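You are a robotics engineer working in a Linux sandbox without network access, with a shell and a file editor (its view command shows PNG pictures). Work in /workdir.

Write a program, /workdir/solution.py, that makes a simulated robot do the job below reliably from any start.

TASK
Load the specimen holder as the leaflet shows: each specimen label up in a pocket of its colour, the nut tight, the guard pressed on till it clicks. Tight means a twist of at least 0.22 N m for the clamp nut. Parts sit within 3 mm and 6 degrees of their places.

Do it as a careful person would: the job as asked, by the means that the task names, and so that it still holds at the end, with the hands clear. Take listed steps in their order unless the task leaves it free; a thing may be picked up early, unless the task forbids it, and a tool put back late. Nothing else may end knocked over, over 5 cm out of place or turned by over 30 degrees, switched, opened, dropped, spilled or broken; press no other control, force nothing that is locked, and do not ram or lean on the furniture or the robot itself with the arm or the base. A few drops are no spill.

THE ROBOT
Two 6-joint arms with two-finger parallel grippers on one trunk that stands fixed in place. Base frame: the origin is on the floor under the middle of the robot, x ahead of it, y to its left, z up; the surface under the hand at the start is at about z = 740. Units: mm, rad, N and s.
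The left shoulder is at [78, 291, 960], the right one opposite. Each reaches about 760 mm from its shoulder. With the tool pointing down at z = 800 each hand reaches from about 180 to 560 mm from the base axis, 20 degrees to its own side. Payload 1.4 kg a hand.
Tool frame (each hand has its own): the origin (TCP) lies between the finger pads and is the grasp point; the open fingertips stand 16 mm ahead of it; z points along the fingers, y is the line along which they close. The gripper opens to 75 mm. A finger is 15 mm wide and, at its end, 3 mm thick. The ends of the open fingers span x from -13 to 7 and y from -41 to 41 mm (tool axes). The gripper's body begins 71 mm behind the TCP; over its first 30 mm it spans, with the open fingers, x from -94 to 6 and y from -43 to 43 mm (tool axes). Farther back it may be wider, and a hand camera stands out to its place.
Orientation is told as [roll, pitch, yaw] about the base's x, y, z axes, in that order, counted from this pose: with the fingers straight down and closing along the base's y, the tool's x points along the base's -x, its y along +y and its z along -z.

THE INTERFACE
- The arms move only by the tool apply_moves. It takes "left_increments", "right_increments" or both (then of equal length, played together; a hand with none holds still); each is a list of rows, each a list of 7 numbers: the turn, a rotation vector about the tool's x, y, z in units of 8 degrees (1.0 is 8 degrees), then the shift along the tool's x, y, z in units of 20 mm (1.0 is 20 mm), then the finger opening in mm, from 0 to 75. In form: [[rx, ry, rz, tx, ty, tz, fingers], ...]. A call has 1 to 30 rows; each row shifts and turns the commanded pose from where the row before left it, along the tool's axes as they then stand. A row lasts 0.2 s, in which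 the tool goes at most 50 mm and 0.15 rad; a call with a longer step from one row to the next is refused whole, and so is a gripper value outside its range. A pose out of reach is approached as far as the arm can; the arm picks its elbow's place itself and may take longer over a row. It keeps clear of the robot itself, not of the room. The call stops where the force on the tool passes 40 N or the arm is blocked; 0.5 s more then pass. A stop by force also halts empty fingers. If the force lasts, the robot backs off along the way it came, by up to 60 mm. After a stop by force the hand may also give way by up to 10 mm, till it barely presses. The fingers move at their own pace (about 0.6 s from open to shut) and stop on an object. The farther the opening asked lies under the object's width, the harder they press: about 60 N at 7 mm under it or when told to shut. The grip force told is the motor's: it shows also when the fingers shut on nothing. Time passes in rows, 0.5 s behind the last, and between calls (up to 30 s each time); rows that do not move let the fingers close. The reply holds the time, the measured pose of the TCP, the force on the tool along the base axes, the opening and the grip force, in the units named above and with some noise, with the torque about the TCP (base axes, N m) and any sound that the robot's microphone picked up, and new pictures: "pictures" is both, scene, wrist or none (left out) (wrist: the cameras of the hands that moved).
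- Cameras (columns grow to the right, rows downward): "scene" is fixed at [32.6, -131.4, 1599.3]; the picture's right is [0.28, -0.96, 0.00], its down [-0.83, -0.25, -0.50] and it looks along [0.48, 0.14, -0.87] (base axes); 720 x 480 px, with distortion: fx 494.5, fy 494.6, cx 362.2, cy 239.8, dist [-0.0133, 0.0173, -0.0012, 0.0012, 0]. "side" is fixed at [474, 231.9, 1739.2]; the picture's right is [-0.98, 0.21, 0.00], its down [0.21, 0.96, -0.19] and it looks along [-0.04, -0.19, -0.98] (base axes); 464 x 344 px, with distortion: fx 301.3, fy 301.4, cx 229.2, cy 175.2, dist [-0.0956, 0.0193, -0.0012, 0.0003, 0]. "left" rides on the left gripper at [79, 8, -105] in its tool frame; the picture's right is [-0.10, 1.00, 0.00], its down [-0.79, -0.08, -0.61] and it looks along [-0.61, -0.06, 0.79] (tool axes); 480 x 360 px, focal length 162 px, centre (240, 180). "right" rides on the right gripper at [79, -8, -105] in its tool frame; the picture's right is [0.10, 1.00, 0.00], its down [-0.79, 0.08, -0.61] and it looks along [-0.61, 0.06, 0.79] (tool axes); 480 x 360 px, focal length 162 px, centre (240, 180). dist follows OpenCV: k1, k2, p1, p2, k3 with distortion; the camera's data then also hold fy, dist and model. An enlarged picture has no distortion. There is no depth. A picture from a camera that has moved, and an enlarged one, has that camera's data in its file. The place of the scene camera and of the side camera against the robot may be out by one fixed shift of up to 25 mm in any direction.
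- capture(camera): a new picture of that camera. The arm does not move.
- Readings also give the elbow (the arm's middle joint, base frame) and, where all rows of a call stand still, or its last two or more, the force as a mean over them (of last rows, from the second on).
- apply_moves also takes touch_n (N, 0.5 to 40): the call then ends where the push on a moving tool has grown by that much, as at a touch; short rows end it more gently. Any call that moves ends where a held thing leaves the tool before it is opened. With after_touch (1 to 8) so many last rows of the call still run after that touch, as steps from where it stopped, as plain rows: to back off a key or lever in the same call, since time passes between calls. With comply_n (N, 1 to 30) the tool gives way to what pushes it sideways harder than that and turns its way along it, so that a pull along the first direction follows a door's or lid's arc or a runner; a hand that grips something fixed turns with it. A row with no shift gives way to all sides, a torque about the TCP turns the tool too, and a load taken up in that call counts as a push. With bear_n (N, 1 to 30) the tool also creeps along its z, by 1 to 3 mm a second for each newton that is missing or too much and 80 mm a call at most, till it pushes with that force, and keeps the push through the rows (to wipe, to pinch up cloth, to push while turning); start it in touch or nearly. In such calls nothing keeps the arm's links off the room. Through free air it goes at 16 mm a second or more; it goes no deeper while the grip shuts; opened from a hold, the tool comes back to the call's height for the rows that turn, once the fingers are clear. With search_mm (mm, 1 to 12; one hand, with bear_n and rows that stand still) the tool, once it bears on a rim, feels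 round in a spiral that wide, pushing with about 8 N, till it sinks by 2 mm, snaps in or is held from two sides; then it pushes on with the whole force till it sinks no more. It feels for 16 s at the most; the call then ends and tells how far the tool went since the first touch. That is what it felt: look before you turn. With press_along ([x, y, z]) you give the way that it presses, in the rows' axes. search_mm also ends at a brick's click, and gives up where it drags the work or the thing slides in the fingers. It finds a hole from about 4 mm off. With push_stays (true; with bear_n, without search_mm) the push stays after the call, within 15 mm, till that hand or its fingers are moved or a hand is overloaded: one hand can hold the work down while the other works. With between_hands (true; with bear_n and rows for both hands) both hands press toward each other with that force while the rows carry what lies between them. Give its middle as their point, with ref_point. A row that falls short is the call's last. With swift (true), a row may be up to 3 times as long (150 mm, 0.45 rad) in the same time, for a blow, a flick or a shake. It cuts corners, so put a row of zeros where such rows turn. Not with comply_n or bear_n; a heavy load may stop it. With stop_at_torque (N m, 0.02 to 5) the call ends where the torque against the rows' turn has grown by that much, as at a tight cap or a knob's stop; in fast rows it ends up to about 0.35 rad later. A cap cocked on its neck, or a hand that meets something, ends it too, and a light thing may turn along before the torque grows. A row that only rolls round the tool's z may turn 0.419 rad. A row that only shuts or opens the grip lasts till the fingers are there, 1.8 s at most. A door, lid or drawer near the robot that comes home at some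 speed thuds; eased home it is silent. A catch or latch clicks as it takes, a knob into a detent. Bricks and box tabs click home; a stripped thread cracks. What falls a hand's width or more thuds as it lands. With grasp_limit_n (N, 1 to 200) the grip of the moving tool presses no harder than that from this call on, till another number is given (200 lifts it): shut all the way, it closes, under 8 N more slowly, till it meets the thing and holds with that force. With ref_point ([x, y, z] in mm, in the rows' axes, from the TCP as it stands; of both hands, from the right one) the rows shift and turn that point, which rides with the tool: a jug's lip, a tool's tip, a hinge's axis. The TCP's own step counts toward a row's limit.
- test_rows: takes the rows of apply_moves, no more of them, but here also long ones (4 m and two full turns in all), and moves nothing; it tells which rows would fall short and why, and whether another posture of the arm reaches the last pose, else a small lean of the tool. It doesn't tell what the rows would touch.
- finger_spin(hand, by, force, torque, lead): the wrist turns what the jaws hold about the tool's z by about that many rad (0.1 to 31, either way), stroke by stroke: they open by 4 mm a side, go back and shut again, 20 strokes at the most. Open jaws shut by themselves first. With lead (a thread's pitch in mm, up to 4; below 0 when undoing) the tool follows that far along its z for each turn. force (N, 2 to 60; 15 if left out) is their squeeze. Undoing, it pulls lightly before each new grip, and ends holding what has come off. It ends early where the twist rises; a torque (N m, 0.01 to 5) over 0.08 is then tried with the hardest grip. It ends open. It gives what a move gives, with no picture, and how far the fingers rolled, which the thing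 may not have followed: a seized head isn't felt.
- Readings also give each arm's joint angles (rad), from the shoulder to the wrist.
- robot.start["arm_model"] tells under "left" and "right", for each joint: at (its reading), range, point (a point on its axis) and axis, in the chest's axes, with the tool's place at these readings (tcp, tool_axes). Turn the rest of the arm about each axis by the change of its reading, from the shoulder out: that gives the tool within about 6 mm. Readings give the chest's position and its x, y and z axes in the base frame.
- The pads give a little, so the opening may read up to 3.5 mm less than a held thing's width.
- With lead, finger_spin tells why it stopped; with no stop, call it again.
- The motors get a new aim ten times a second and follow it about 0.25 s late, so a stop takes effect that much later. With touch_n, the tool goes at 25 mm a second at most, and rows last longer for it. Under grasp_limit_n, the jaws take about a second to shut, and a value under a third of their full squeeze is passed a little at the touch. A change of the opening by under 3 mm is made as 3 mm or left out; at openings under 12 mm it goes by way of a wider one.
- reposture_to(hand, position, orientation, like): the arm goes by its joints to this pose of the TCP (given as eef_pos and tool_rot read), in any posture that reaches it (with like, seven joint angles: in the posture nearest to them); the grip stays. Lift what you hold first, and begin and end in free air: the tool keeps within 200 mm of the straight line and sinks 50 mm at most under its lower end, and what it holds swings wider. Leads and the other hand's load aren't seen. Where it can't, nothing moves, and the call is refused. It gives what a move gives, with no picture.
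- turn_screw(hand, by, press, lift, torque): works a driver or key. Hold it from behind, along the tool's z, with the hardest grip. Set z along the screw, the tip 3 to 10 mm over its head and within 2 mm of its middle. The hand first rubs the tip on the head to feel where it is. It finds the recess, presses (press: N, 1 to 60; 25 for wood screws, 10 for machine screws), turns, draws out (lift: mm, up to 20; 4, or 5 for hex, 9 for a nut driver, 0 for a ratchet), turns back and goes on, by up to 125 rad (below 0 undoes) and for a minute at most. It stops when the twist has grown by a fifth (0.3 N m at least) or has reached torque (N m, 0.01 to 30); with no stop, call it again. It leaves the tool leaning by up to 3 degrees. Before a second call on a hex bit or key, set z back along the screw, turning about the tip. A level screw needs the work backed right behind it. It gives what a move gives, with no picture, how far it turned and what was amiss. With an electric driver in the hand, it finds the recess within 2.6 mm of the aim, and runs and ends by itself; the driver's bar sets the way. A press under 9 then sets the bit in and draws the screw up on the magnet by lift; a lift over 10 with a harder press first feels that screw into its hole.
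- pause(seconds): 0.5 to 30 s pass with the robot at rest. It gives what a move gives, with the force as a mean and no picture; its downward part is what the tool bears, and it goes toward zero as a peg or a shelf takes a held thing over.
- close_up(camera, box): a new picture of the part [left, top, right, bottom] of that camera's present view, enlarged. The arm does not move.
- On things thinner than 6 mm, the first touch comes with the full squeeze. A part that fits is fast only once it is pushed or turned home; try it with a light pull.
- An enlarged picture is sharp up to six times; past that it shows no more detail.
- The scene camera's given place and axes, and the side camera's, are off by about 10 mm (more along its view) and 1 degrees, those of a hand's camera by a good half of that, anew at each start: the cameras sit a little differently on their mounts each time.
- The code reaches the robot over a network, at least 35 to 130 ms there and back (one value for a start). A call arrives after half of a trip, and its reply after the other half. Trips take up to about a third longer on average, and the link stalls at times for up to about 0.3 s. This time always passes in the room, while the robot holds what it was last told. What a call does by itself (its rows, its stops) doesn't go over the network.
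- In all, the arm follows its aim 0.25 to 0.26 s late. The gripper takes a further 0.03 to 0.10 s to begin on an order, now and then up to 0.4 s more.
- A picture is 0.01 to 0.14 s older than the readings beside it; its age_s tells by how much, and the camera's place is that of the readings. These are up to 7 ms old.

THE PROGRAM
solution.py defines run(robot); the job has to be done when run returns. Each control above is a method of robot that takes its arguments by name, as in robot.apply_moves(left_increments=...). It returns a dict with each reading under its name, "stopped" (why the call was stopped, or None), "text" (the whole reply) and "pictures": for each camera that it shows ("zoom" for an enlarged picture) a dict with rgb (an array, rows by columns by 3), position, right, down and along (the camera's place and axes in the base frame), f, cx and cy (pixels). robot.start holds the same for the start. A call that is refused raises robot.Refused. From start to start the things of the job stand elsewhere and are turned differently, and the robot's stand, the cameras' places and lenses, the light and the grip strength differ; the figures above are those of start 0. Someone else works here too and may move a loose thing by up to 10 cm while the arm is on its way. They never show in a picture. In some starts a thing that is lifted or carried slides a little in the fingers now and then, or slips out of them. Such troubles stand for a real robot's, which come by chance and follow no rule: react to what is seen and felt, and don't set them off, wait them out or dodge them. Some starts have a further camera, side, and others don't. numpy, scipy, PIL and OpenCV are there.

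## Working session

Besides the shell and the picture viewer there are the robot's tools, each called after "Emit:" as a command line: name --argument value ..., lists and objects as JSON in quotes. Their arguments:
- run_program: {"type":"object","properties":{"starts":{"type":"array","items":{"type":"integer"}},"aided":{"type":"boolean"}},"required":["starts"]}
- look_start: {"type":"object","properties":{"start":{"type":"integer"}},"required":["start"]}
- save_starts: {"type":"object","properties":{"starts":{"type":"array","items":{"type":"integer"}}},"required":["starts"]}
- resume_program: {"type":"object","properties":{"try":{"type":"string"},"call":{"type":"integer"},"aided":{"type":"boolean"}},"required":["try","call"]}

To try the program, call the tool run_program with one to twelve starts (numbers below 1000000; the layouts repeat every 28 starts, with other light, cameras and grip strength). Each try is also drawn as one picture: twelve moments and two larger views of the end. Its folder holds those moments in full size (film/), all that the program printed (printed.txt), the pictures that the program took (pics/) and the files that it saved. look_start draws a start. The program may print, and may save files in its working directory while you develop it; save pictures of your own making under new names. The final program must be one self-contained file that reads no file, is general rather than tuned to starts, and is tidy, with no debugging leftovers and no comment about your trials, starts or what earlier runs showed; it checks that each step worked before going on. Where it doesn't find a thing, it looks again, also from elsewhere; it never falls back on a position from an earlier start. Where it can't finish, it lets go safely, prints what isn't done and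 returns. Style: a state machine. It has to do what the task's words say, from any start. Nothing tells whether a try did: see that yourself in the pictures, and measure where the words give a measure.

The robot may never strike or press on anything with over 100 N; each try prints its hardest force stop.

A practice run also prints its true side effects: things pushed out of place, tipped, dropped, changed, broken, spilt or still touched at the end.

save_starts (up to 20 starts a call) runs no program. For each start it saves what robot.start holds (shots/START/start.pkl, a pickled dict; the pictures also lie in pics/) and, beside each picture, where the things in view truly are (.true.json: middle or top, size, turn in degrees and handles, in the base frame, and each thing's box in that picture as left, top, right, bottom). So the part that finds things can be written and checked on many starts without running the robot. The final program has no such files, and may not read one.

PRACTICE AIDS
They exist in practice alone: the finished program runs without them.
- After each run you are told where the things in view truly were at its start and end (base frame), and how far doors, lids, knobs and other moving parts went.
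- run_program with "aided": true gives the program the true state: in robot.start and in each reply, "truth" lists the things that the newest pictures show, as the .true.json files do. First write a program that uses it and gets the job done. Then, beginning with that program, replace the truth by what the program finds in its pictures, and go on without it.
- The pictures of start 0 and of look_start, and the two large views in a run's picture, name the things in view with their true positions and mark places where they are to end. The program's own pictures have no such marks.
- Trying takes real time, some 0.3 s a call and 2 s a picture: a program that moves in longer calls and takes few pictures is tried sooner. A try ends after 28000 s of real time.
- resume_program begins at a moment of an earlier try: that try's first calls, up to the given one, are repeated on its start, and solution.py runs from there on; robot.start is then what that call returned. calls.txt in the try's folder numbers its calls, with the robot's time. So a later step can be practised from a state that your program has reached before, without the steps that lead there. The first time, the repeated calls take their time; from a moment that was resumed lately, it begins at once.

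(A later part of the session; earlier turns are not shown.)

```bash
cd /workdir && cat src/f_spot.py src/g_world.py
```

```text
# ----------------------------------------------------------------------------
# Finding parts anywhere in a picture
# ----------------------------------------------------------------------------

TABLE = 740.0
ARM_FOOT = np.array([60.0, 300.0])
GRID = 2.5
GROUND = np.stack(np.meshgrid(np.arange(100, 950, GRID), np.arange(-650, 780, GRID), indexing="ij"), -1)


def stands_out(fit, name):
    """Whether a dark part is evenly dark within its outline and has bright table all round it."""
    kind, view = KINDS[name], fit.view
    body, around = np.zeros((2, view.height, view.width), np.uint8)
    hull = carry(fit.T, np.vstack([circle(kind.radius - 1, z) for z in (1, kind.height - 2)]))
    size = view.f[0] * kind.radius / fit.T[2, 3]
    view.cover(hull, around, 3.5 + 0.4 * size)
    around &= 1 - view.cover(hull, body.copy(), 2 + 0.15 * size)
    inside, outside = (view.maps[..., LUM][(m > 0) & (view.hidden == 0)] for m in (view.cover(hull, body), around))
    return min(len(inside), len(outside)) > 10 and np.percentile(outside, 20) > 1.35 * np.median(inside)


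def looks_right(name, fit):
    """Whether a fitted outline has enough edges under it and the colours of such a part."""
    if fit.support < {"disc": 0.5, "nut": 0.5, "black": 0.8, "guard": 0.8}.get(name, 0.62):
        return False
    if name in TINT:
        label, top = fit.colour(circle(5.5, 24)), fit.colour(circle(11.5, 24))
        tinted = {"red": top[RED] > 0.12, "green": top[GREEN] > 0.06 and top[RED] < 0,
                  "black": abs(top[RED]) < 0.05 and top[GREEN] < 0.06}[name]
        return tinted and label[LUM] > 1.15 * top[LUM] + 0.1 and label[LUM] > 0.5
    if name == "guard":
        middle, rim = fit.colour(circle(4, 21)), fit.colour(circle(10, 19))
        return rim[LUM] < 0.7 and middle[LUM] < min(0.7, 1.7 * rim[LUM] + 0.1) and np.abs(middle[1:]).max() < 0.06
    if name == "nut":
        top = fit.colour(circle(13, 14))
        return top[GOLD] > max(0.15, top[RED])
    if name == "plate":
        top = fit.colour(np.array([[x, y, PLATE_TOP] for x in (-74, -64, 64, 74) for y in (-74, -64, 64, 74)]))
        return top[LUM] < 0.75 and top[GOLD] < -0.03 and top[GOLD] < -0.8 * top[GREEN]
    if name == "disc":
        rings = {c: fit.colour(np.vstack([circle(18.7, DISC_TOP, p) for k, p in POCKETS if k == c])) for c in TINT}
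        return not rings["red"][RED] < rings["green"][RED] + 0.06
    top = fit.colour(circle(40, 6))
    return top[LUM] > 0.3 and np.abs(top[1:]).max() < 0.1


def blobs(view, ground):
    """Names and places of coloured or dark patches that have about the size of a small part."""
    level, red, green, gold = np.moveaxis(view.smooth, 2, 0)
    around = cv2.morphologyEx(level.copy(), cv2.MORPH_CLOSE, np.ones((int(0.15 * view.f[0]) | 1,) * 2, np.uint8))
    masks = [(["red"], (red > 0.1) & (red > gold)), (["nut"], (gold > 0.13) & (gold > red)),
             (["green"], green > 0.06), (["green"], green > 0.15),
             (["black", "guard"], level < 0.75 * around), (["black", "guard"], level < 0.5 * around)]
    for names, mask in masks:
        mask = cv2.morphologyEx((mask & (view.hidden == 0)).astype(np.uint8), cv2.MORPH_OPEN, np.ones((2, 2), np.uint8))
        for contour in cv2.findContours(mask, cv2.RETR_LIST, cv2.CHAIN_APPROX_SIMPLE)[0]:
            moments = cv2.moments(cv2.convexHull(contour))
            if moments["m00"] < 12 or cv2.contourArea(contour, True) > 0:
                continue
            pixel = np.array([moments["m10"], moments["m01"]]) / moments["m00"]
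            for name in names:
                kind = KINDS[name]
                place = view.at_height(pixel, ground + kind.height / 2)[:2]
                hull = np.vstack([circle(kind.radius, ground + z, place) for z in (0, kind.height)])
                area = cv2.contourArea(cv2.convexHull(view.project(hull).astype(np.float32)))
                if 0.4 * area < moments["m00"] < 2.0 * area:
                    yield name, place, 0.0


def peaks(score, floor, number):
    score = score.copy()
    for _ in range(number):
        i, j = np.unravel_index(score.argmax(), score.shape)
        if score[i, j] < floor:
            return
        yield i, j
        score[max(i - 12, 0):i + 13, max(j - 12, 0):j + 13] = 0


def outlines(view, ground):
    """Names, places and yaws at which the table, seen from above, shows the rim of a large part."""
    points = carry(inv(view.T), np.dstack([GROUND, np.full(GROUND.shape[:2], ground + 10)]))
    pixels = view.image(points)
    shown = cv2.erode((view.shows(pixels) & (points[..., 2] > 30)).astype(np.uint8), np.ones((3, 3), np.uint8))
    level = cv2.GaussianBlur(sample(view.smooth[..., LUM].copy(), pixels), (0, 0), 0.8)
    slope = (cv2.Sobel(level, cv2.CV_32F, 0, 1) + 1j * cv2.Sobel(level, cv2.CV_32F, 1, 0)) / 8 * shown
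    way = slope / (np.abs(slope) + 1e-6)

    def correlate(field, places, ways):
        kernel = np.zeros((105, 105), np.complex64)
        np.add.at(kernel, tuple(np.rint([places.real / GRID + 52, places.imag / GRID + 52]).astype(int)), ways / len(ways))
        return sum(cv2.filter2D(part(field).astype(np.float32), -1, cv2.GaussianBlur(part(kernel), (0, 0), 0.8),
                                borderType=cv2.BORDER_CONSTANT) for part in (np.real, np.imag))

    ring = np.exp(2j * np.pi * np.arange(180) / 180)
    for name in ("disc", "pressure plate"):
        score = correlate(way ** 2 * np.tanh(np.abs(slope) / 0.008), KINDS[name].radius * ring, ring ** 2)
        for i, j in peaks(score, 0.2, 4):
            yield name, GROUND[i, j], 0.0
    normals = np.repeat(1j ** np.arange(4), 60)
    square = normals * (PLATE_HALF + 1j * np.tile(np.linspace(-80, 80, 60), 4))
    yaws = rad(np.arange(0, 90, 6))
    field = way * np.tanh(np.abs(slope) / 0.03)
    scores = np.array([correlate(field, square * np.exp(1j * yaw), normals * np.exp(1j * yaw)) for yaw in yaws])
    for i, j in peaks(scores.max(0), 0.25, 3):
        yield "plate", GROUND[i, j], yaws[scores[:, i, j].argmax()]


def spot(view, tilt, ground=TABLE, names=tuple(KINDS)):
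    """The parts that stand at the ground's height in a picture whose tilt is known that well: (name, fit), best first."""
    found = []
    for name, place, yaw in [*blobs(view, ground), *outlines(view, ground)]:
        T = inv(view.T) @ standing(*place, ground, yaw)
        distance, kind = norm(T[:3, 3]), KINDS[name]
        size = view.f[0] * kind.radius / distance
        if name not in names or norm(np.abs(place) - ARM_FOOT) > 800 or view.T[2, 3] - ground < 0.3 * distance or size < 3.5:
            continue
        fit = Fit(view, kind.shape, T)
        rise = 2 + tilt * norm(view.T[:2, 3] - place)
        doubt = np.diag([tilt, tilt, 0.1, 12, 12, rise]) ** 2
        if name == "disc":
            fit.spin(rad(np.arange(0, 180, 7.5))).slide(0.1 * size)
        elif name != "plate":
            fit.slide(0.1 * size + 3)
        fit.refine(doubt, (0.06 * size + 3, 3, 2))
        if fit.share > 0.55 and looks_right(name, fit) and (name not in ("black", "guard") or stands_out(fit, name)):
            found.append((name, fit))
    kept = []
    for name, fit in sorted(found, key=lambda f: (-KINDS[f[0]].radius, -f[1].support)):
        if all(norm((inv(other.T) @ fit.T)[:2, 3]) > max(KINDS[big].radius, 20) for big, other in kept):
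            kept.append((name, fit))
    return kept


# ----------------------------------------------------------------------------
# What is known of the room, and how pictures add to it
# ----------------------------------------------------------------------------

ON_TABLE = np.array([0.002, 0.002, 0.3, 60.0, 60.0, 0.3])
GRASP_POINT = np.array([0.0, 0.0, 11.0])
NUDGE = np.array([0.06, 0.06, 0.08, 5.0, 5.0, 4.0])
SLID = NUDGE * [0.03, 0.03, 1, 1, 1, 0.1]
FALLEN = np.array([0.15, 0.15, 0.3, 12.0, 12.0, 8.0])


def box(xs, ys, zs):
    return np.array([[x, y, z] for x in xs for y in ys for z in zs], float)


def hand_pieces(opening):
    """The gripper and its camera as convex pieces, in the tool's frame."""
    g = opening / 2
    sections = [box((back, front), (g, g + thick), (z,))
                for z, back, front, thick in ((16, -4, 7, 3), (-6, -24, 7, 9), (-40, -56, 6, 28), (-58, -78, 6, 36))]
    fingers = [np.vstack(pair) * [1, way, 1] for pair in zip(sections, sections[1:]) for way in (-1, 1)]
    camera = carry(pose(rotm([0, -0.66, 0]), [79, 0, -105]), box((-8, 8), (-22, 22), (-32, 0)))
    return fingers + [box((-85, 0), (-48, 48), (-71, -58)), box((-94, 6), (-43, 43), (-101, -71)),
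                      box((-80, -8), (-36, 36), (-190, -101)), camera]


def link_pieces(arm):
    joints = carry(arm.footing(), arm.chain.frames(arm.q + arm.error())[2])
    corners = 38 * box(*[(-1, 1)] * 3)
    return [np.vstack([a + corners, b + corners]) for a, b in zip(joints[:4], joints[1:5])]


class Camera:
    def __init__(self, name, start, belief, arm=None):
        self.name, self.arm, self.lens = name, arm, View(start["pictures"][name])
        if arm:
            self.mount = belief.add(inv(arm.told) @ self.lens.told, [0.012] * 3 + [5.0] * 3)
        else:
            self.mount = belief.add(self.lens.told, [0.018] * 3 + [18.0, 18.0, 25.0])
        self.unknowns = [self.mount] + (arm.unknowns if arm else [])
        self.white, self.calibrated = None, False

    def pose(self):
        return self.arm.tool() @ self.mount.value if self.arm else self.mount.value

    def frame(self, points):
        """The box of the camera's picture that just holds these points."""
        size = np.array([self.lens.width, self.lens.height])
        pixels = self.lens.image(carry(inv(self.pose()), points)).clip(0, size)
        half = size / 2 * np.clip((np.ptp(pixels, axis=0) / size).max(), 1 / 5, 1)
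        middle = np.clip((pixels.min(0) + pixels.max(0)) / 2, half, size - half)
        return [int(round(v)) for v in (*(middle - half), *(middle + half))]


class Part:
    """place is the part's pose on its parent: the arm that holds it, the part that it sits on, or None for the table."""

    def __init__(self, name, place):
        self.name, self.kind, self.place = name, KINDS[name], place
        self.parent, self.grip, self.failed_moves = None, None, []
        self.sightings, self.pin_votes = {}, np.zeros(2)

    @property
    def held(self):
        return isinstance(self.parent, Arm)

    @property
    def unknowns(self):
        return [self.place] + (self.parent.unknowns if self.parent else [])

    @property
    def bottom(self):
        """The lowest part of the stack that this one is in."""
        return self.parent.bottom if isinstance(self.parent, Part) else self

    @property
    def sure(self):
        """Whether it has been seen from two places at least and, if it is the plate, its pins as well."""
        return len(self.sightings) > 1 and (self.name != "plate" or np.ptp(self.pin_votes) > 0.2)

    @property
    def pin_yaw(self):
        return self.pin_votes.argmax() * np.pi / 2

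    def pose(self):
        return self.parent.pose() @ self.place.value if self.parent else self.place.value

    def hull(self, margin=0.0):
        radius = self.kind.radius * (1.4 if self.name == "plate" else 1.0) + margin
        rings = [circle(radius, z, count=12) for z in (-margin, self.kind.solids[0][2])]
        return carry(self.pose(), np.vstack(rings + [(self.kind.height + margin) * UP]))


class World:
    def __init__(self, robot):
        self.robot, self.belief = robot, Belief()
        self.arms = {hand: Arm(robot, hand, self.belief) for hand in ("left", "right")}
        self.cameras = {name: Camera(name, robot.start, self.belief, self.arms.get(name))
                        for name in ("scene", "side", "left", "right") if name in robot.start["pictures"]}
        self.parts, self.cleared = [], []

    def all(self, name):
        """The parts of a kind: those in hand or in place, and then the ones seen most often."""
        parts = [part for part in self.parts if part.name == name and part.sightings]
        return sorted(parts, key=lambda p: (p.parent is None, not p.sure, -sum(p.sightings.values())))[:KINDS[name].number]

    def one(self, name):
        return next(iter(self.all(name)), None)

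    def known(self):
        return [part for name in KINDS for part in self.all(name)]

    def missing(self):
        return [name for name, kind in KINDS.items() if sum(part.sure for part in self.all(name)) < kind.number]

    def attach(self, part, parent, sigmas, adjust=lambda T: T):
        """Hands a part over to a new parent; adjust tells how that changes its pose on the parent."""
        self.belief.redefine(part.place, lambda: adjust(inv(parent.pose()) @ part.pose() if parent else part.pose()),
                             part.unknowns + (parent.unknowns if parent else []), sigmas)
        part.parent = parent

    def lose(self, part, shift=0.0):
        """Takes a part to be anywhere on the table round about, until it is seen again."""
        T = shifted(part.pose(), shift)
        self.attach(part, None, ON_TABLE, lambda _: standing(T[0, 3], T[1, 3], TABLE, yaw_of(T)))
        part.sightings = {}

    def look(self, camera, points=None):
        """A new picture, enlarged on these points if they are given, with the robot masked in it."""
        if points is None:
            view = View(self.robot.capture(camera=camera.name)["pictures"][camera.name], camera.white)
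            camera.white = view.white
        else:
            view = View(self.robot.close_up(camera=camera.name, box=camera.frame(points))["pictures"]["zoom"], camera.white)
        view.camera = camera
        return self.masked(view)

    def masked(self, view):
        view.T, view.hidden[:] = view.camera.pose(), 0
        for arm in self.arms.values():
            own = arm is view.camera.arm
            for piece in [carry(arm.tool(), piece) for piece in hand_pieces(arm.opening)] + ([] if own else link_pieces(arm)):
                points = carry(inv(view.T), piece)
                if points[:, 2].min() > 20:
                    view.cover(points, view.hidden, 0.006 * view.f[0] + 1)
        return view

    def take(self, view, predict, unknowns, fit, size, period=2 * np.pi, trial=False):
        """Feeds a fit to the filter, allowing for the errors of the model; or only tells how unlikely it is."""
        T, doubt = self.belief.doubt(predict, unknowns)
        yaw = yaw_of(inv(fit.T) @ T)
        D = standing(0, 0, 0, yaw - wrap(yaw, period) if period else yaw)
        seen, M = fit.T @ D, np.kron(np.eye(2), D[:3, :3])
        eye = inv(seen)[:3, 3]
        pixels, across = view.f[0] * size / norm(eye), 0.15 + 0.3 * norm(eye) / view.f[0]
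        floor = np.diag([0.004 + 0.4 / pixels] * 2 + [0.003 + 0.3 / pixels if period else 10.0] + [across] * 3) ** 2
        floor[3:, 3:] += np.outer(eye, eye) * (0.002 + 0.3 / pixels) ** 2
        soften = np.linalg.inv(np.eye(6) + M.T @ fit.info @ M @ floor)
        information, pull = soften @ M.T @ fit.info @ M, soften @ M.T @ fit.pull
        if trial:
            miss = twist(inv(seen) @ T)
            return miss @ np.linalg.solve(np.eye(6) + information @ doubt, information @ miss)
        self.belief.update(predict, unknowns, seen, information, pull)
        view.T = view.camera.pose()

    def take_part(self, view, part, fit, trial=False):
        return self.take(view, lambda: inv(view.camera.pose()) @ part.pose(), view.camera.unknowns + part.unknowns,
                         fit, part.kind.radius, part.kind.period, trial)

    def calibrate(self, arm):
        """Finds where the hand's camera sits from the fingers that it shows."""
        camera = self.cameras[arm.hand]
        view = self.look(camera, carry(arm.tool(), box((-40, 10), (-62, 62), (-30, 30))))
        view.hidden[:] = 0
        T, doubt = self.belief.doubt(lambda: inv(camera.mount.value), [camera.mount])
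        spread = np.sqrt(np.trace(doubt[3:, 3:])) * view.f[0] / norm(T[:3, 3])
        fit = Fit(view, fingers_shape(arm.opening), T).slide(1.6 * spread + 3).refine(doubt * 2, (0.4 * spread + 4, 8, 5, 3), T)
        if fit.support > 0.7:
            self.take(view, lambda: inv(camera.mount.value), [camera.mount], fit, 40.0)
        return fit.support > 0.7

    def outline_of(self, part):
        """The part's shape, less what the parts around it hide."""
        back = inv(part.pose())
        others = [(carry(back, other.pose()[:3, 3]), other.kind.solids) for other in self.known() if other is not part]

        def shape(o):
            part.kind.shape(o)
            if part.name == "plate" and part.sure:
                pins_shape(o, part.pin_yaw)
            for centre, solids in others:
                for radius, low, high in solids if norm(centre) < 220 else ():
                    o.solid(radius, centre[2] + low, centre[2] + high, centre[:2])
        return shape

    def guesses(self, part, loose):
        """Steps by which a part may be off, each with the doubt that is left, the likeliest first:
        it may have been nudged, have swung in the fingers, or have fallen onto something."""
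        nudge = NUDGE if loose and loose.parent else SLID
        yield np.eye(4), 0.1 * nudge
        if loose:
            yield np.eye(4), nudge
        if part.held:
            for angle in (-0.18, 0.18, -0.36, 0.36):
                yield inv(part.place.value) @ turned(part.place.value, [0, angle, 0], GRASP_POINT), nudge
        elif loose is part and part.name != "plate":
            yield np.eye(4), SLID * [1, 1, 4, 2.5, 2.5, 1]
            for lean, rise in product([np.zeros(3), *circle(0.25, 0.0, count=4)], (8, 22)):
                yield pose(rotm(lean), rise * UP), FALLEN

    def fit_from(self, view, part, T, doubt):
        spread = view.f[0] / norm(T[:3, 3]) * np.sqrt(np.linalg.eigvalsh(doubt[3:, 3:])[-1])
        fit = Fit(view, self.outline_of(part), T).slide(2.5 * spread + 2)
        if part.name == "nut":
            T = T @ standing(0, 0, 0, yaw_of(inv(T) @ fit.spin(rad(np.arange(-9, 12, 3.75))).T))
        return fit.refine(doubt, (22, 13)[:int(spread > 25)] + (min(0.5 * spread, 10) + 3, 4, 3), T)

    def is_twin(self, view, part, fit):
        """Whether the fit lies on another part of the same kind."""
        sight = unit(fit.T[:3, 3])
        return any(norm(cross(sight, (inv(view.T) @ other.pose())[:3, 3])) < 15 for other in self.all(part.name) if other is not part)

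    def measure(self, view, part, loose=None):
        """Fits a part where it should be and tells whether it was found. It may also be some way off
        if a loose part is named, itself or one under it, which then is taken to have moved."""
        expected, doubt = self.belief.doubt(lambda: inv(view.camera.pose()) @ part.pose(), view.camera.unknowns + part.unknowns)
        if expected[2, 3] < 40 or len(Fit(view, self.outline_of(part), expected).lay_out()[0]) < 10:
            return False
        choices = []
        for k, (step, extra) in enumerate(self.guesses(part, loose)):
            fit = self.fit_from(view, part, expected @ step, 1.5 * doubt + np.diag(extra) ** 2)
            if fit.support > 0.65 and fit.support * fit.count > 14:
                if self.take_part(view, part, fit, trial=True) < (30 if loose else 12):
                    choices.append((fit.support + 0.1 * (k == 0), fit, 0.0))
                elif loose and fit.support > 0.78 and not self.is_twin(view, part, fit) and (k < 2 or looks_right(part.name, fit)):
                    choices.append((fit.support, fit, np.hypot(extra if k else 10 * extra, twist(step))))
            if choices and (k or fit.support > 0.85):
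                break
        if choices:
            _, fit, surprise = max(choices, key=lambda choice: choice[0])
            self.belief.loosen((loose or part).place, surprise)
            self.take_part(view, part, fit)
            self.note(view, part, fit)
        return bool(choices)

    def note(self, view, part, fit):
        part.sightings[tuple(np.rint(view.told[:3, 3] / 70))] = fit.support
        if part.name == "plate" and not any(other.name == "disc" and other.parent for other in self.parts):
            self.count_pins(view, part)

    def count_pins(self, view, plate):
        """Votes for the two sides of the plate that show a bright dot with dark all round it."""
        T, level = inv(view.T) @ plate.pose(), view.maps[..., LUM].copy()
        for k in range(4):
            centre = PIN_OFFSET * rotm([0, 0, k * np.pi / 2])[:2, 0]
            dot, ring = (view.image(carry(T, circle(radius, PIN_TOP - 1, centre, 12))) for radius in (1.5, 11.0))
            if view.shows(dot).all():
                plate.pin_votes[k % 2] += max(0.0, sample(level, dot[None]).max() - np.percentile(sample(level, ring[None]), 80) - 0.05)

    def search(self, view):
        """Looks a picture over for parts that stand on the table, and matches them with the known ones."""
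        for part in self.known():
            if part.held or part.parent and self.one("plate"):
                view.cover(carry(inv(view.T), part.hull(3.0)), view.hidden, 2.0)
        for _ in range(2):
            doubt = self.belief.doubt(view.camera.pose, view.camera.unknowns)[1]
            tilt, before = np.sqrt(np.linalg.eigvalsh(doubt[:3, :3])[-1]) + 0.003, view.T
            found, waiting = spot(view, tilt), [part for part in self.parts if part.parent is None]
            if tilt < 0.03:
                break
            self.match(view, [sighting for sighting in found if sighting[0] != "guard"], list(waiting))
            if norm(rotv(before[:3, :3].T @ view.T[:3, :3])) < 0.02:
                break
        for name, fit in self.match(view, found, waiting):
            x, y = view.at_height(view.image(fit.T[:3, 3]), TABLE)[:2]
            if all(norm(other.pose()[:2, 3] - (x, y)) > other.kind.radius + 5 for other in self.known()
                   if other.sure or other.kind.radius > KINDS[name].radius):
                part = Part(name, self.belief.add(standing(x, y, TABLE, yaw_of(view.T @ fit.T)), ON_TABLE))
                self.parts.append(part)
                self.take_part(view, part, fit)
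                self.note(view, part, fit)
        for part in self.parts:
            if not part.sightings and self.one("plate"):
                self.search_holder(self.masked(view), part)

    def search_holder(self, view, part):
        """Looks for a lost part on top of the plate and of what stands on that."""
        to_plate = inv(self.one("plate").pose()) @ view.T
        fits = [fit for height in (16, 30, 45, 60) for _, fit in spot(view, 0.1, TABLE + height, [part.name])
                if np.abs((to_plate @ fit.T)[:2, 3]).max() < PLATE_HALF + 30 and not self.is_twin(view, part, fit)]
        if fits:
            fit = max(fits, key=lambda fit: fit.support)
            self.attach(part, None, FALLEN, lambda _: view.T @ fit.T)
            self.take_part(view, part, fit)
            self.note(view, part, fit)

    def match(self, view, found, parts):
        """Takes in the sightings that agree with known parts, the surest first, and returns the others."""
        found = list(found)
        for _ in range(len(found)):
            cost = np.array([[min(self.take_part(view, part, fit, trial=True), 40) if part.name == name else 40
                              for part in parts] for name, fit in found]).reshape(len(found), len(parts))
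            pairs = [(i, j) for i, j in zip(*linear_sum_assignment(cost)) if cost[i, j] < 40]
            if not pairs:
                break
            i, j = min(pairs, key=lambda pair: cost[pair] + 15 * parts[pair[1]].kind.number - parts[pair[1]].kind.radius / 5)
            part, fit = parts.pop(j), found.pop(i)[1]
            self.take_part(view, part, fit)
            self.note(view, part, fit)
        return found
```

View /workdir/runs/035_start3/film.png

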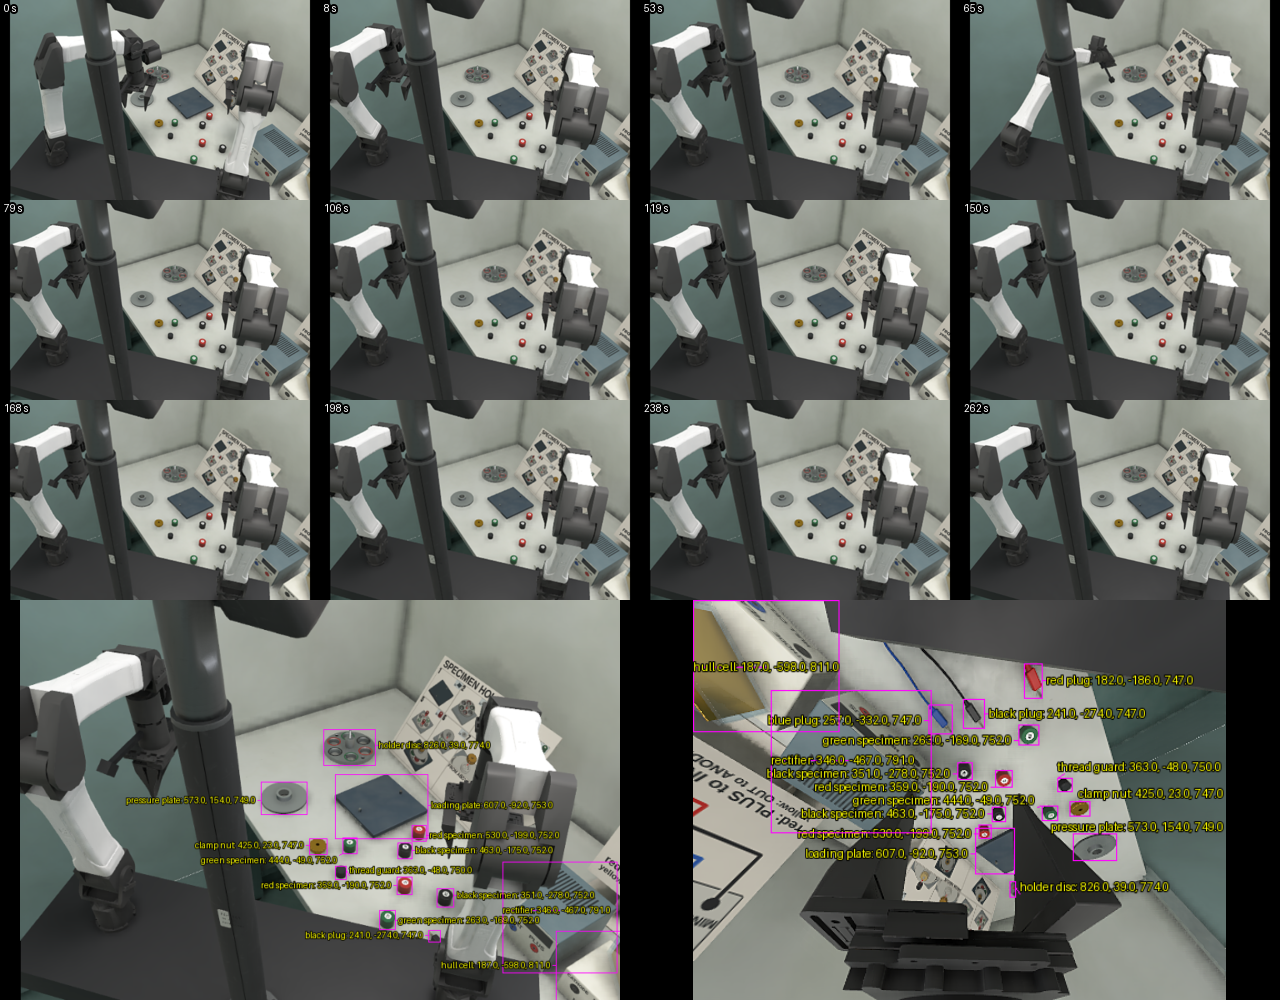

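```bash
cd /workdir && cat src/h_plan.py src/i_hands.py
```

```text
# ----------------------------------------------------------------------------
# Planning: how to hold a part, and how to get there
# ----------------------------------------------------------------------------

TILTS, AZIMUTHS = rad(np.r_[-35:45:5, 45:71:2.5]), rad(np.arange(0, 360, 10))
PLATFORM_FRONT, PLATFORM_BOTTOM, PLATFORM_TOP = 135.0, 850.0, 905.0
PLATFORM_GAP = 41.0     # the robot lets the gripper come no nearer to its platform
LOADED_HOLDER = [(DISC_RADIUS, 0, 50), (21, 50, 76), (12, 76, 97)]
UNDER_THE_HANDS = np.array([[200.0, -40, TABLE], [200, 40, TABLE], [300, 0, TABLE]])
SPARE_OPENING = 18.0
Stroke = namedtuple("Stroke", "worth arm tilt azimuths")


def hand_points(opening):
    """Points all over the hand, in the tool's frame, and the room that each needs."""
    share = np.linspace(0, 1, 5)
    blend = np.stack([1 - share, share], 1)
    skin = np.abs(box(*[share - 0.5] * 3)).max(1) > 0.49
    points = np.vstack([np.einsum("ia,jb,kc,abcx->ijkx", blend, blend, blend, piece.reshape(2, 2, 2, 3)).reshape(-1, 3)[skin]
                        for piece in hand_pieces(opening)])
    return points, 1.0 + 0.06 * (16 - points[:, 2])


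def hold_pose(place, grip, tilt, azimuth):
    """The tool's pose for holding a part that has this pose. The tilt counts from the part's axis."""
    T = tool_pose(np.zeros(3), azimuth, tilt)
    T = shifted(T, (grip[1] + 5 * np.cos(tilt) + max(7 * np.sin(tilt), -4 * np.sin(tilt))) * UP - T[:3, :3] @ GRASP_POINT)
    return pose(rotm(swing(UP, place[:3, 2])), place[:3, 3]) @ T


def within_reach(arm, T, margin=0.06):
    """The pose, drawn back toward the arm's foot as far as it takes."""
    inward = unit((arm.chain.points[0] - T[:3, 3]) * [1, 1, 0])
    for distance in np.arange(0, 200, 4.0):
        if arm.solve(shifted(T, distance * inward), margin) is not None:
            return shifted(T, distance * inward)
    raise Trouble(f"the {arm.hand} arm cannot get near that place")


class Area:
    """The convex area round some points, seen from above."""

    def __init__(self, points):
        corners = cv2.convexHull(np.vstack(points)[:, :2].astype(np.float32))[:, 0].astype(float)
        sides = np.roll(corners, -1, 0) - corners
        self.normals = sides[:, ::-1] * [1, -1] / norm(sides, axis=1)[:, None]
        self.offsets = (corners * self.normals).sum(1)

    def outside(self, points):
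        return (points[:, :2] @ self.normals.T - self.offsets).max(1)


class Room:
    """The obstacles as they are known now. Beyond the area that the parts take up there may be unknown ones, or no table."""

    def __init__(self, world, without=None, loaded=False):
        parts = [part for part in world.known() if not part.held]
        self.things = [(inv(part.pose()), part.name == "plate", part.kind.solids) for part in parts if part is not without]
        for plate in world.all("plate"):
            pins = [plate.pose() @ standing(*place) for place in circle(PIN_OFFSET, 0.0, count=4)]
            self.things += [(inv(T), False, [(5, 0, PIN_TOP)]) for T in (pins[plate.pin_votes.argmax()::2] if plate.sure else pins)]
            self.things += [(inv(plate.pose()), False, LOADED_HOLDER)] if loaded else []
        taken = [part.hull() for part in parts if part.sure] + world.cleared
        self.table_top, self.free_air = Area(taken or [UNDER_THE_HANDS]), Area(taken + [UNDER_THE_HANDS])

    def gaps(self, points):
        """How far each point is from the table, the robot's platform and the parts."""
        gaps = np.minimum(points[:, 2] - TABLE, np.maximum(points[:, 0] - PLATFORM_FRONT, points[:, 2] - PLATFORM_TOP))
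        low, high = points.min(0) - 150, points.max(0) + 150
        for back, square, solids in self.things:
            centre = -back[:3, 3] @ back[:3, :3]
            if (centre > low).all() and (centre < high).all():
                x, y, z = carry(back, points).T
                across = np.maximum(np.abs(x), np.abs(y)) if square else np.hypot(x, y)
                for radius, _, top in solids:
                    gaps = np.minimum(gaps, np.maximum(across - radius, z - top))
        return gaps

    def strain(self, arm, T, hand, slack=0.0):
        """How awkward a pose of the tool is; infinite if it is out of reach or blocked."""
        q = arm.solve(T, 0.03 - 0.005 * slack)
        if q is None:
            return np.inf
        points, needed = carry(T, hand[0]), hand[1]
        x, _, z = points[hand[0][:, 0] < 20].T
        gaps = self.gaps(points) + slack
        spare = gaps - needed
        if (gaps < 0.2 * needed).any() or np.hypot(x - PLATFORM_FRONT, z - z.clip(PLATFORM_BOTTOM, PLATFORM_TOP)).min() < PLATFORM_GAP:
            return np.inf
        stray = self.free_air.outside(points[::3]) - 18 - 92 * np.clip((points[::3, 2] - TABLE - 95) / 30, 0, 1)
        tilt = np.arccos(np.clip(-T[2, 2], -1, 1))
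        return (((tilt - rad(10)) / rad(22)) ** 2 + (q[5] / rad(70)) ** 2
                + 5 * np.exp(-arm.chain.margin(q) / 0.12) + (max(0.8 - q[2], 0) / 0.14) ** 2
                + 4 * np.exp(-(spare + 2 * np.maximum(4 - needed, 0) * 2).min() / 5) + (max(stray.max(), 0) / 10) ** 2)

    def strains(self, arm, place, grip, slack=0.0):
        """The strain of holding a part at this pose, for each tilt and azimuth."""
        hand, way = hand_points(grip[0] + SPARE_OPENING), place[:3, 3] - arm.chain.points[0]
        table = np.full((len(TILTS), len(AZIMUTHS)), np.inf)
        if norm(way[:2]) < 790:
            for k in np.flatnonzero(np.abs(wrap(AZIMUTHS - heading(way))) < rad(95)):
                table[:, k] = [self.strain(arm, hold_pose(place, grip, tilt, AZIMUTHS[k]), hand, slack) for tilt in TILTS]
        return table

    def stroke(self, arm, place, grip):
        """The best way for this arm's hand to go round a part, clockwise, with the elbow well bent."""
        hand, bearing = hand_points(grip[0] + 14), heading(place[:3, 3] - arm.chain.points[0])
        azimuths, best = bearing + rad(np.arange(98, -99, -7)), Stroke(-np.inf, arm, 0.0, [])
        for tilt in rad(np.arange(0, 56, 5)):
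            poses = [hold_pose(place, grip, tilt, azimuth) for azimuth in azimuths]
            strains = np.array([self.strain(arm, T, hand) for T in poses])
            for k in np.flatnonzero(np.isfinite(strains)):
                strains[k] += (max(1.1 - arm.solve(poses[k])[2], 0) / 0.12) ** 2
            awkward = strains > min(strains.min(), 30) + 5
            usable = (np.cumsum(awkward) == np.cumsum(awkward)[strains.argmin()]) & ~awkward
            if usable.sum() > 2 and usable.sum() - strains[usable].mean() > best.worth:
                best = Stroke(usable.sum() - strains[usable].mean(), arm, tilt, azimuths[usable])
        return best

    def free_places(self, radius, near, count):
        """Places on the table, among the parts, with room for a part of this radius; those by the given point first."""
        places = np.append(GROUND[::6, ::6].reshape(-1, 2), np.full((GROUND[::6, ::6].size // 2, 1), TABLE), 1)
        spare = radius / 6 - self.table_top.outside(places)
        for back, square, solids in self.things:
            x, y, _ = np.abs(carry(back, places)).T
            gap = np.hypot(np.maximum(x - PLATE_HALF, 0), np.maximum(y - PLATE_HALF, 0)) if square else np.hypot(x, y) - solids[0][0]
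            spare = np.minimum(spare, gap - 12)
        spare = np.minimum(spare, places[:, 0] - 230 + radius) - radius
        chosen = []
        for i in np.argsort(norm(places[:, :2] - near[:2], axis=1) - 2 * np.minimum(spare, 20)):
            if spare[i] > 0 and len(chosen) < count and all(norm(places[i] - other) > 55 for other in chosen):
                chosen.append(places[i])
        return chosen

    def way(self, arm, goal, held=None):
        """Joint angles that lead up, across and down to the goal, as low as is safe."""
        points = hand_points(max(arm.opening, arm.jaws))[0][::2]
        if held:
            points = np.vstack([points, carry(inv(arm.tool()), held.hull())])
        start = arm.tool()
        for level in np.arange(min(start[2, 3], goal[2, 3]), 1100, 15.0):
            ends = [within_reach(arm, shifted(T, (level - T[2, 3]) * UP)) if level > T[2, 3] else T for T in (start, goal)]
            across = line(arm, *ends, 30.0)
            swept = np.vstack([carry(arm.tool(q), points) for q in across])
            if self.gaps(swept).min() > 16 and (swept[self.free_air.outside(swept) > 50, 2] > TABLE + 115).all():
                up, down = line(arm, start, ends[0], 20.0), line(arm, ends[1], goal, 20.0)
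                return up + up[-1:] + across[1:] + down[:1] * (len(down) > 1) + down
        raise Trouble(f"there is no free way for the {arm.hand} arm")


def line(arm, A, B, pace):
    """Joint angles that take the tool from one pose to another along a straight line."""
    first, last = arm.solve(A, -1.0), arm.solve(B)
    if first is None or last is None:
        raise Trouble(f"that place is out of the {arm.hand} arm's reach")
    count = int(np.ceil(max(norm(B[:3, 3] - A[:3, 3]), 260 * np.abs(last - first).max()) / pace))
    path = [first]
    for s in (np.arange(count) + 1) / max(count, 1):
        eased = first + s * (last - first)
        q = arm.solve(pose(arm.tool(eased)[:3, :3], (1 - s) * A[:3, 3] + s * B[:3, 3]))
        path.append(eased if q is None else q)
    return path


class Move:
    """One way to carry a part: with which arm, grip and tilt, from which azimuth, and from which pose to which."""

    def __init__(self, cost, arm=None, grip=None, tilt=0.0, azimuth=0.0, source=None, target=None, final=True):
        self.cost, self.arm, self.grip, self.tilt, self.azimuth = cost, arm, grip, tilt, azimuth
        self.source, self.target, self.final = source, target, final


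class Planner:
    """Plans the moves of one part; with loaded, it counts the finished holder among the obstacles to come."""

    def __init__(self, world, part, loaded=False):
        self.part, self.source, self.arms, self.tables = part, part.pose(), list(world.arms.values()), {}
        self.before, self.after = Room(world), Room(world, without=part, loaded=loaded)
        self.ways, self.slack = [(arm, grip) for arm in self.arms for grip in part.kind.grips], 0.0
        if np.isinf(self.picking(self.source)) and part.name != "disc":
            self.slack, self.tables = 5.0, {}

    def table(self, arm, grip, T):
        key = arm.hand, grip, tuple(T[:3, 3])
        if key not in self.tables:
            table = self.before.strains(arm, T, grip, self.slack) if T is self.source else self.after.strains(arm, T, grip)
            for move in self.part.failed_moves:
                if move.arm is arm and norm((move.source - T)[:3, 3]) < 12:
                    table += 6 * np.exp(-((TILTS[:, None] - move.tilt) / 0.25) ** 2 - (wrap(AZIMUTHS - move.azimuth) / 0.6) ** 2)
            self.tables[key] = table + 2.0 * self.part.kind.grips.index(grip)
        return self.tables[key]

    def picking(self, T):
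        return min(self.table(arm, grip, T).min() for arm, grip in self.ways)

    def hemmed_in(self):
        """Whether the part will be much harder to take than it is now."""
        return min(self.after.strains(arm, self.source, grip).min() for arm, grip in self.ways) > self.picking(self.source) + 6

    def direct(self, source, target, final=True):
        """The best single move. A round part may be turned at will, the disc only by half turns."""
        best, turn = Move(np.inf), int(round((yaw_of(target) - yaw_of(source)) / AZIMUTHS[1]))
        poor_view = (np.maximum(TILTS[:, None] - rad(35), 0) / rad(5)) ** 2
        for arm, grip in self.ways:
            picking = self.table(arm, grip, source)
            if np.isfinite(picking).any():
                placing = self.table(arm, grip, target)
                if self.part.kind.period:
                    placing = np.minimum(np.roll(placing, -turn, 1), np.roll(placing, len(AZIMUTHS) // 2 - turn, 1))
                else:
                    placing = placing.min(1, keepdims=True)
                total = picking + (1.5 * placing + poor_view if final else 0.6 * placing)
                i, k = np.unravel_index(total.argmin(), total.shape)
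                if total[i, k] < best.cost:
                    best = Move(total[i, k], arm, grip, TILTS[i], AZIMUTHS[k], source, target, final)
        return best

    def relay(self, onward, best):
        """The best move to a free place, counting the cost of going on from there, if it beats the given one."""
        middle = np.array([400.0, 0.0, 0.0])
        radius, yaws = self.part.kind.radius, AZIMUTHS[:18] if self.part.kind.period else [0.0]
        for near, count in ((middle, 4), (self.source[:3, 3] * 0.7 + middle * 0.3, 3)):
            for stop in [standing(*place, yaw_of(self.source) + yaw) for place in self.after.free_places(radius, near, count) for yaw in yaws]:
                first = self.direct(self.source, stop, final=False)
                if first.cost < best.cost:
                    first.cost += onward(stop)
                    best = min(best, first, key=lambda move: move.cost)
        return best

    def plan(self, seats, detour):
        """The best move to one of the seats or, if that saves more than the cost of a detour, to a free place."""
        best = min((self.direct(self.source, seat) for seat in seats), key=lambda move: move.cost)
        if best.cost < self.picking(self.source) + detour + 1:
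            return best
        return self.relay(lambda stop: detour + min(self.direct(stop, seat).cost for seat in seats), best)

    def drag(self):
        """The arm, and its poses in the disc's frame, with which closed fingers best draw the disc nearer by a pocket."""
        centre, hand, best = self.source[:3, 3], hand_points(0.0), (0.0, None, [])
        arm = min(self.arms, key=lambda arm: norm((arm.chain.points[0] - centre)[:2]))
        inward, rim = unit((arm.chain.points[0] - centre) * [1, 1, 0]), centre + circle(DISC_RADIUS, 5.5)
        pocket = max((carry(self.source, [*place, 0]) for _, place in POCKETS), key=lambda place: place @ inward)
        for angle, roll in product(rad([0, -20, 20, -40, 40]), rad([0, -25, 25, -50, 50])):
            way, poses, worst = rotm(angle * UP) @ inward, [], 0.0
            for length in np.arange(0, 101, 10.0):
                tip = pocket + 8 * inward + length * way
                bearing = heading(tip - arm.chain.points[0])
                choices = [hold_pose(standing(*tip), (0, 8), tilt, bearing) @ standing(0, 0, 0, roll) for tilt in TILTS[-16:]]
                strains = [self.after.strain(arm, T, hand) for T in choices]
                if not np.isfinite(strains).any() or length and self.after.gaps(rim + length * way).min() < 5:
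                    break
                poses.append(inv(self.source) @ choices[np.argmin(strains)])
                worst = max(worst, min(strains))
                best = max(best, (length * np.cos(angle) / (5 + worst), arm, list(poses)), key=lambda drag: drag[0])
        return best[1:]


# ----------------------------------------------------------------------------
# What the hands do
# ----------------------------------------------------------------------------

class Hands:
    def __init__(self, world):
        self.world = world

    def held_by(self, arm):
        return next((part for part in self.world.parts if part.parent is arm), None)

    def travel(self, arm, goal):
        arm.follow(Room(self.world).way(arm, within_reach(arm, goal), self.held_by(arm)))

    def step(self, arm, goal, pace=10.0):
        arm.follow(line(arm, arm.tool(), within_reach(arm, goal, 0.02), pace))

    def lift(self, arm, height):
        self.step(arm, shifted(arm.tool(), height * UP))

    def park(self, arm):
        home = tool_pose(arm.chain.points[0] * [1, 1, 0] + [190, 0, 1000], 0.0, 0.0)
        if norm(arm.tool()[:3, 3] - home[:3, 3]) > 40:
            self.travel(arm, home)

    def make_way_for(self, arm):
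        for other in self.world.arms.values():
            if other is not arm:
                self.park(other)

    def middle(self):
        places = [part.pose()[:3, 3] for part in self.world.known()]
        return np.mean(places, 0) if places else np.array([450.0, 0.0, TABLE])

    def scan_from_above(self, enlarged=False):
        """Searches the pictures of the fixed cameras, with both arms out of the way."""
        self.make_way_for(None)
        for camera in self.world.cameras.values():
            if camera.arm is None:
                self.world.search(self.world.look(camera))
                for offset in ([-60, -170, 0], [60, 170, 0]) if enlarged else ():
                    self.world.search(self.world.look(camera, self.middle() + offset + circle(260, 0)))

    def scan_with(self, arm, reach=300.0, pan=0.0, tilt=0.0):
        """Searches the table with a hand's camera, held high."""
        self.make_way_for(arm)
        foot, camera = arm.chain.points[0] * [1, 1, 0], self.world.cameras[arm.hand]
        bearing = heading(self.middle() - foot)
        self.travel(arm, tool_pose(foot + [reach * np.cos(bearing), reach * np.sin(bearing), 940], bearing + pan, tilt))
        view = self.world.look(camera)
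        if not camera.calibrated and not self.held_by(arm):
            camera.calibrated = self.world.calibrate(arm)
        self.world.search(self.world.masked(view))

    def scan_near(self, arm):
        """Searches round about where the hand is."""
        self.travel(arm, pose(arm.tool()[:3, :3], [*arm.tool()[:2, 3], TABLE + 130]))
        self.world.search(self.world.look(self.world.cameras[arm.hand]))

    def observe(self, arm, parts, margin=12.0, others=()):
        """Takes a picture, enlarged on these parts, and returns which of them and of the others it shows.
        The first part tells where its whole stack is; the others lie under it."""
        if arm.stretched():
            arm.read(self.world.robot.pause(seconds=1.0))
        view = self.world.look(self.world.cameras[arm.hand], np.vstack([part.hull(margin) for part in parts]))
        seen = [part for part in parts if self.world.measure(view, part, part.bottom if part is parts[0] else part)]
        return seen + [part for part in others if self.world.measure(view, part, None if parts[0] in seen else part.bottom)]

    def check_grip(self, arm, width):
        if not width - 5 < arm.opening < width + 3:
            raise Trouble(f"the {arm.hand} fingers stand at {arm.opening:.0f} mm, not at {width:.0f}")

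    def approach(self, arm, part, place, over):
        """Brings the tool down to a pose by a part, given as a function; it aims from so many mm over that pose."""
        def goal(lift):
            return shifted(place(), lift * UP)

        self.make_way_for(arm)
        for go, lift, margin in ((self.travel, over + 40, 35.0), (self.step, over, 12.0)):
            go(arm, goal(lift))
            if not self.observe(arm, [part], margin):
                self.world.lose(part)
                raise Trouble(f"the {part.name} is not where it was")
        arm.settle(within_reach(arm, goal(over), 0.02), GRASP_POINT, across=3.0, upward=6.0, turn=0.05)
        self.step(arm, goal(0), 6.0)
        if arm.settle(within_reach(arm, goal(0), 0.02), GRASP_POINT, across=1.5, upward=2.0, turn=0.035)[2] < -6:
            raise Trouble(f"the hand cannot get down to the {part.name}")

    def reach_for(self, part, move):
        """Brings the open fingers round a part."""
        width, tips = move.grip
        move.arm.jaws = width + SPARE_OPENING
        self.approach(move.arm, part, lambda: hold_pose(part.pose(), move.grip, move.tilt, move.azimuth),
                      min(high for _, _, high in part.kind.solids if high > tips) - tips + 8)

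    def drag(self, arm, part, poses):
        """Sets the nearly closed fingers into a pocket and draws the disc through these poses."""
        arm.jaws = 1.0
        self.approach(arm, part, lambda: part.pose() @ poses[0], 14.0)
        arm.press(7.0)
        poses = [arm.tool()] + [within_reach(arm, part.pose() @ T, 0.0) for T in poses[1:]]
        arm.push_along([q for A, B in zip(poses, poses[1:]) for q in line(arm, A, B, 5.0)], 7.0)
        self.world.lose(part, (arm.tool() - poses[0])[:3, 3])
        arm.press(0)
        self.lift(arm, 30.0)

    def grasp(self, arm, part, grip):
        def squeezed(T):
            middle = carry(T, [0, 0, grip[1] + 8])
            return shifted(turned(T, swing(T[:3, 2], unit(T[:3, 2] * [1, 0, 1])), middle), [0, -middle[1], 0])

        before = arm.tool()
        arm.grip(0)
        self.check_grip(arm, grip[0])
        if part.parent is None:
            self.world.cleared.append(part.hull())
        moved = 0.7 * np.abs(twist(inv(part.pose()) @ arm.tool() @ inv(before) @ part.pose()))
        self.world.attach(part, arm, np.hypot([0.012, 0.012, 0.03, 0.6, 0.6, 0.6], moved), squeezed)
        part.grip, arm.load = grip, part.kind.weight

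    def best_turn(self, part, target):
        """The turn about its own axis with which the held part is best put at the target."""
        room, hand = Room(self.world), hand_points(part.grip[0] + 10)
        turns = [standing(0, 0, 0, yaw) for yaw in ([0.0, np.pi] if part.kind.period else AZIMUTHS)]
        for slack in (0.0, 4.0):
            strains = [room.strain(part.parent, target @ turn @ inv(part.place.value), hand, slack) for turn in turns]
            if np.isfinite(strains).any():
                return turns[np.argmin(strains)]
        raise Trouble(f"the {part.name} cannot be put there as it is held")

    def bring(self, part, target, heights, marks):
        """Brings the held part over a target, which is given as a function, and aims it by the marks that lie there.
        Tells whether the part itself was seen in the fingers."""
        arm, seen = part.parent, []

        def goal(lift):
            return shifted(target(), lift * UP) @ inv(part.place.value)

        for go, lift in zip((self.travel, self.step), heights):
            go(arm, goal(lift))
            self.check_grip(arm, part.grip[0])
            wanted = marks[:1] + [part] * (part not in seen)
            seen += self.observe(arm, wanted, others=marks[1:]) if wanted else []
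            if marks and not set(marks) & set(seen):
                self.world.lose(marks[-1])
                raise Trouble(f"the {marks[0].name} is not where it was")
        arm.settle(within_reach(arm, goal(heights[-1]), 0.02), part.place.value[:3, 3], upward=2.5)
        return part in seen

    def bear_down(self, part, target, force=0.0, via=()):
        """Leads the held part to the target and adds a push. Returns where the part stays, from the target."""
        arm, path = part.parent, []
        poses = [arm.tool()] + [within_reach(arm, T @ inv(part.place.value), 0.0) for T in (*via, target)]
        for A, B in zip(poses, poses[1:]):
            path += line(arm, A, B, 3.0)
        aims, _ = arm.aims_for(path)
        push = arm.give(path[-1], -force * UP)
        arm.send(aims + [aims[-1] + share * push for share in ((0.35, 0.7, 1, 1, 1) if force else (1, 1))])
        self.check_grip(arm, part.grip[0])
        return (part.pose() - target)[:3, 3]

    def feel_in(self, part, mouth, play, taps):
        """Taps the held part down, each time at the likeliest place left, until it sinks below the mouth."""
        places = box(*[np.arange(-5, 5.1, 0.5)] * 2, [0.0])
        catches = np.exp(-(norm(places[:, None] - places, axis=2) / play) ** 2 / 2)
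        chance, via, drift = (1 + (norm(places, axis=1) / 2.5) ** 2) ** -3, [], np.zeros(3)
        for _ in range(taps):
            place = places[np.argmax(catches @ chance)]
            above = shifted(mouth, place - drift + 4 * UP)
            stays = self.bear_down(part, shifted(above, -12 * UP), via=via + [above])
            if stays[2] < 4.5:
                return
            tried = (part.pose() - mouth)[:3, 3] * [1, 1, 0]
            chance *= 1 - 0.9 * np.exp(-(norm(places - tried, axis=1) / (1.2 * play)) ** 4)
            via, drift = [shifted(mouth, tried + 4 * UP)], np.clip(drift + 0.4 * (tried - place), -3, 3)
        raise Trouble(f"the {part.name} does not go in")

    def open_fingers(self, arm, width):
        arm.load = 0.0
        arm.press(0)
        arm.grip(width + 14)
        arm.resync()

    def let_go(self, part, base, place=None):
        """Opens the fingers. The part is taken to come to rest on the base at that place, or right below where it is."""
        arm = part.parent
        sigmas = [0.012, 0.012, 0.02, 1.0, 1.0, 1.0] if base else [0.002, 0.002, 0.02, 1.2, 1.2, 0.4]
        self.world.attach(part, base, sigmas, lambda T: standing(*(place or (T[0, 3], T[1, 3], TABLE)), yaw_of(T)))
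        self.open_fingers(arm, part.grip[0])

    def withdraw(self, arm, part):
        self.lift(arm, part.kind.height - part.grip[1] + 20)
```

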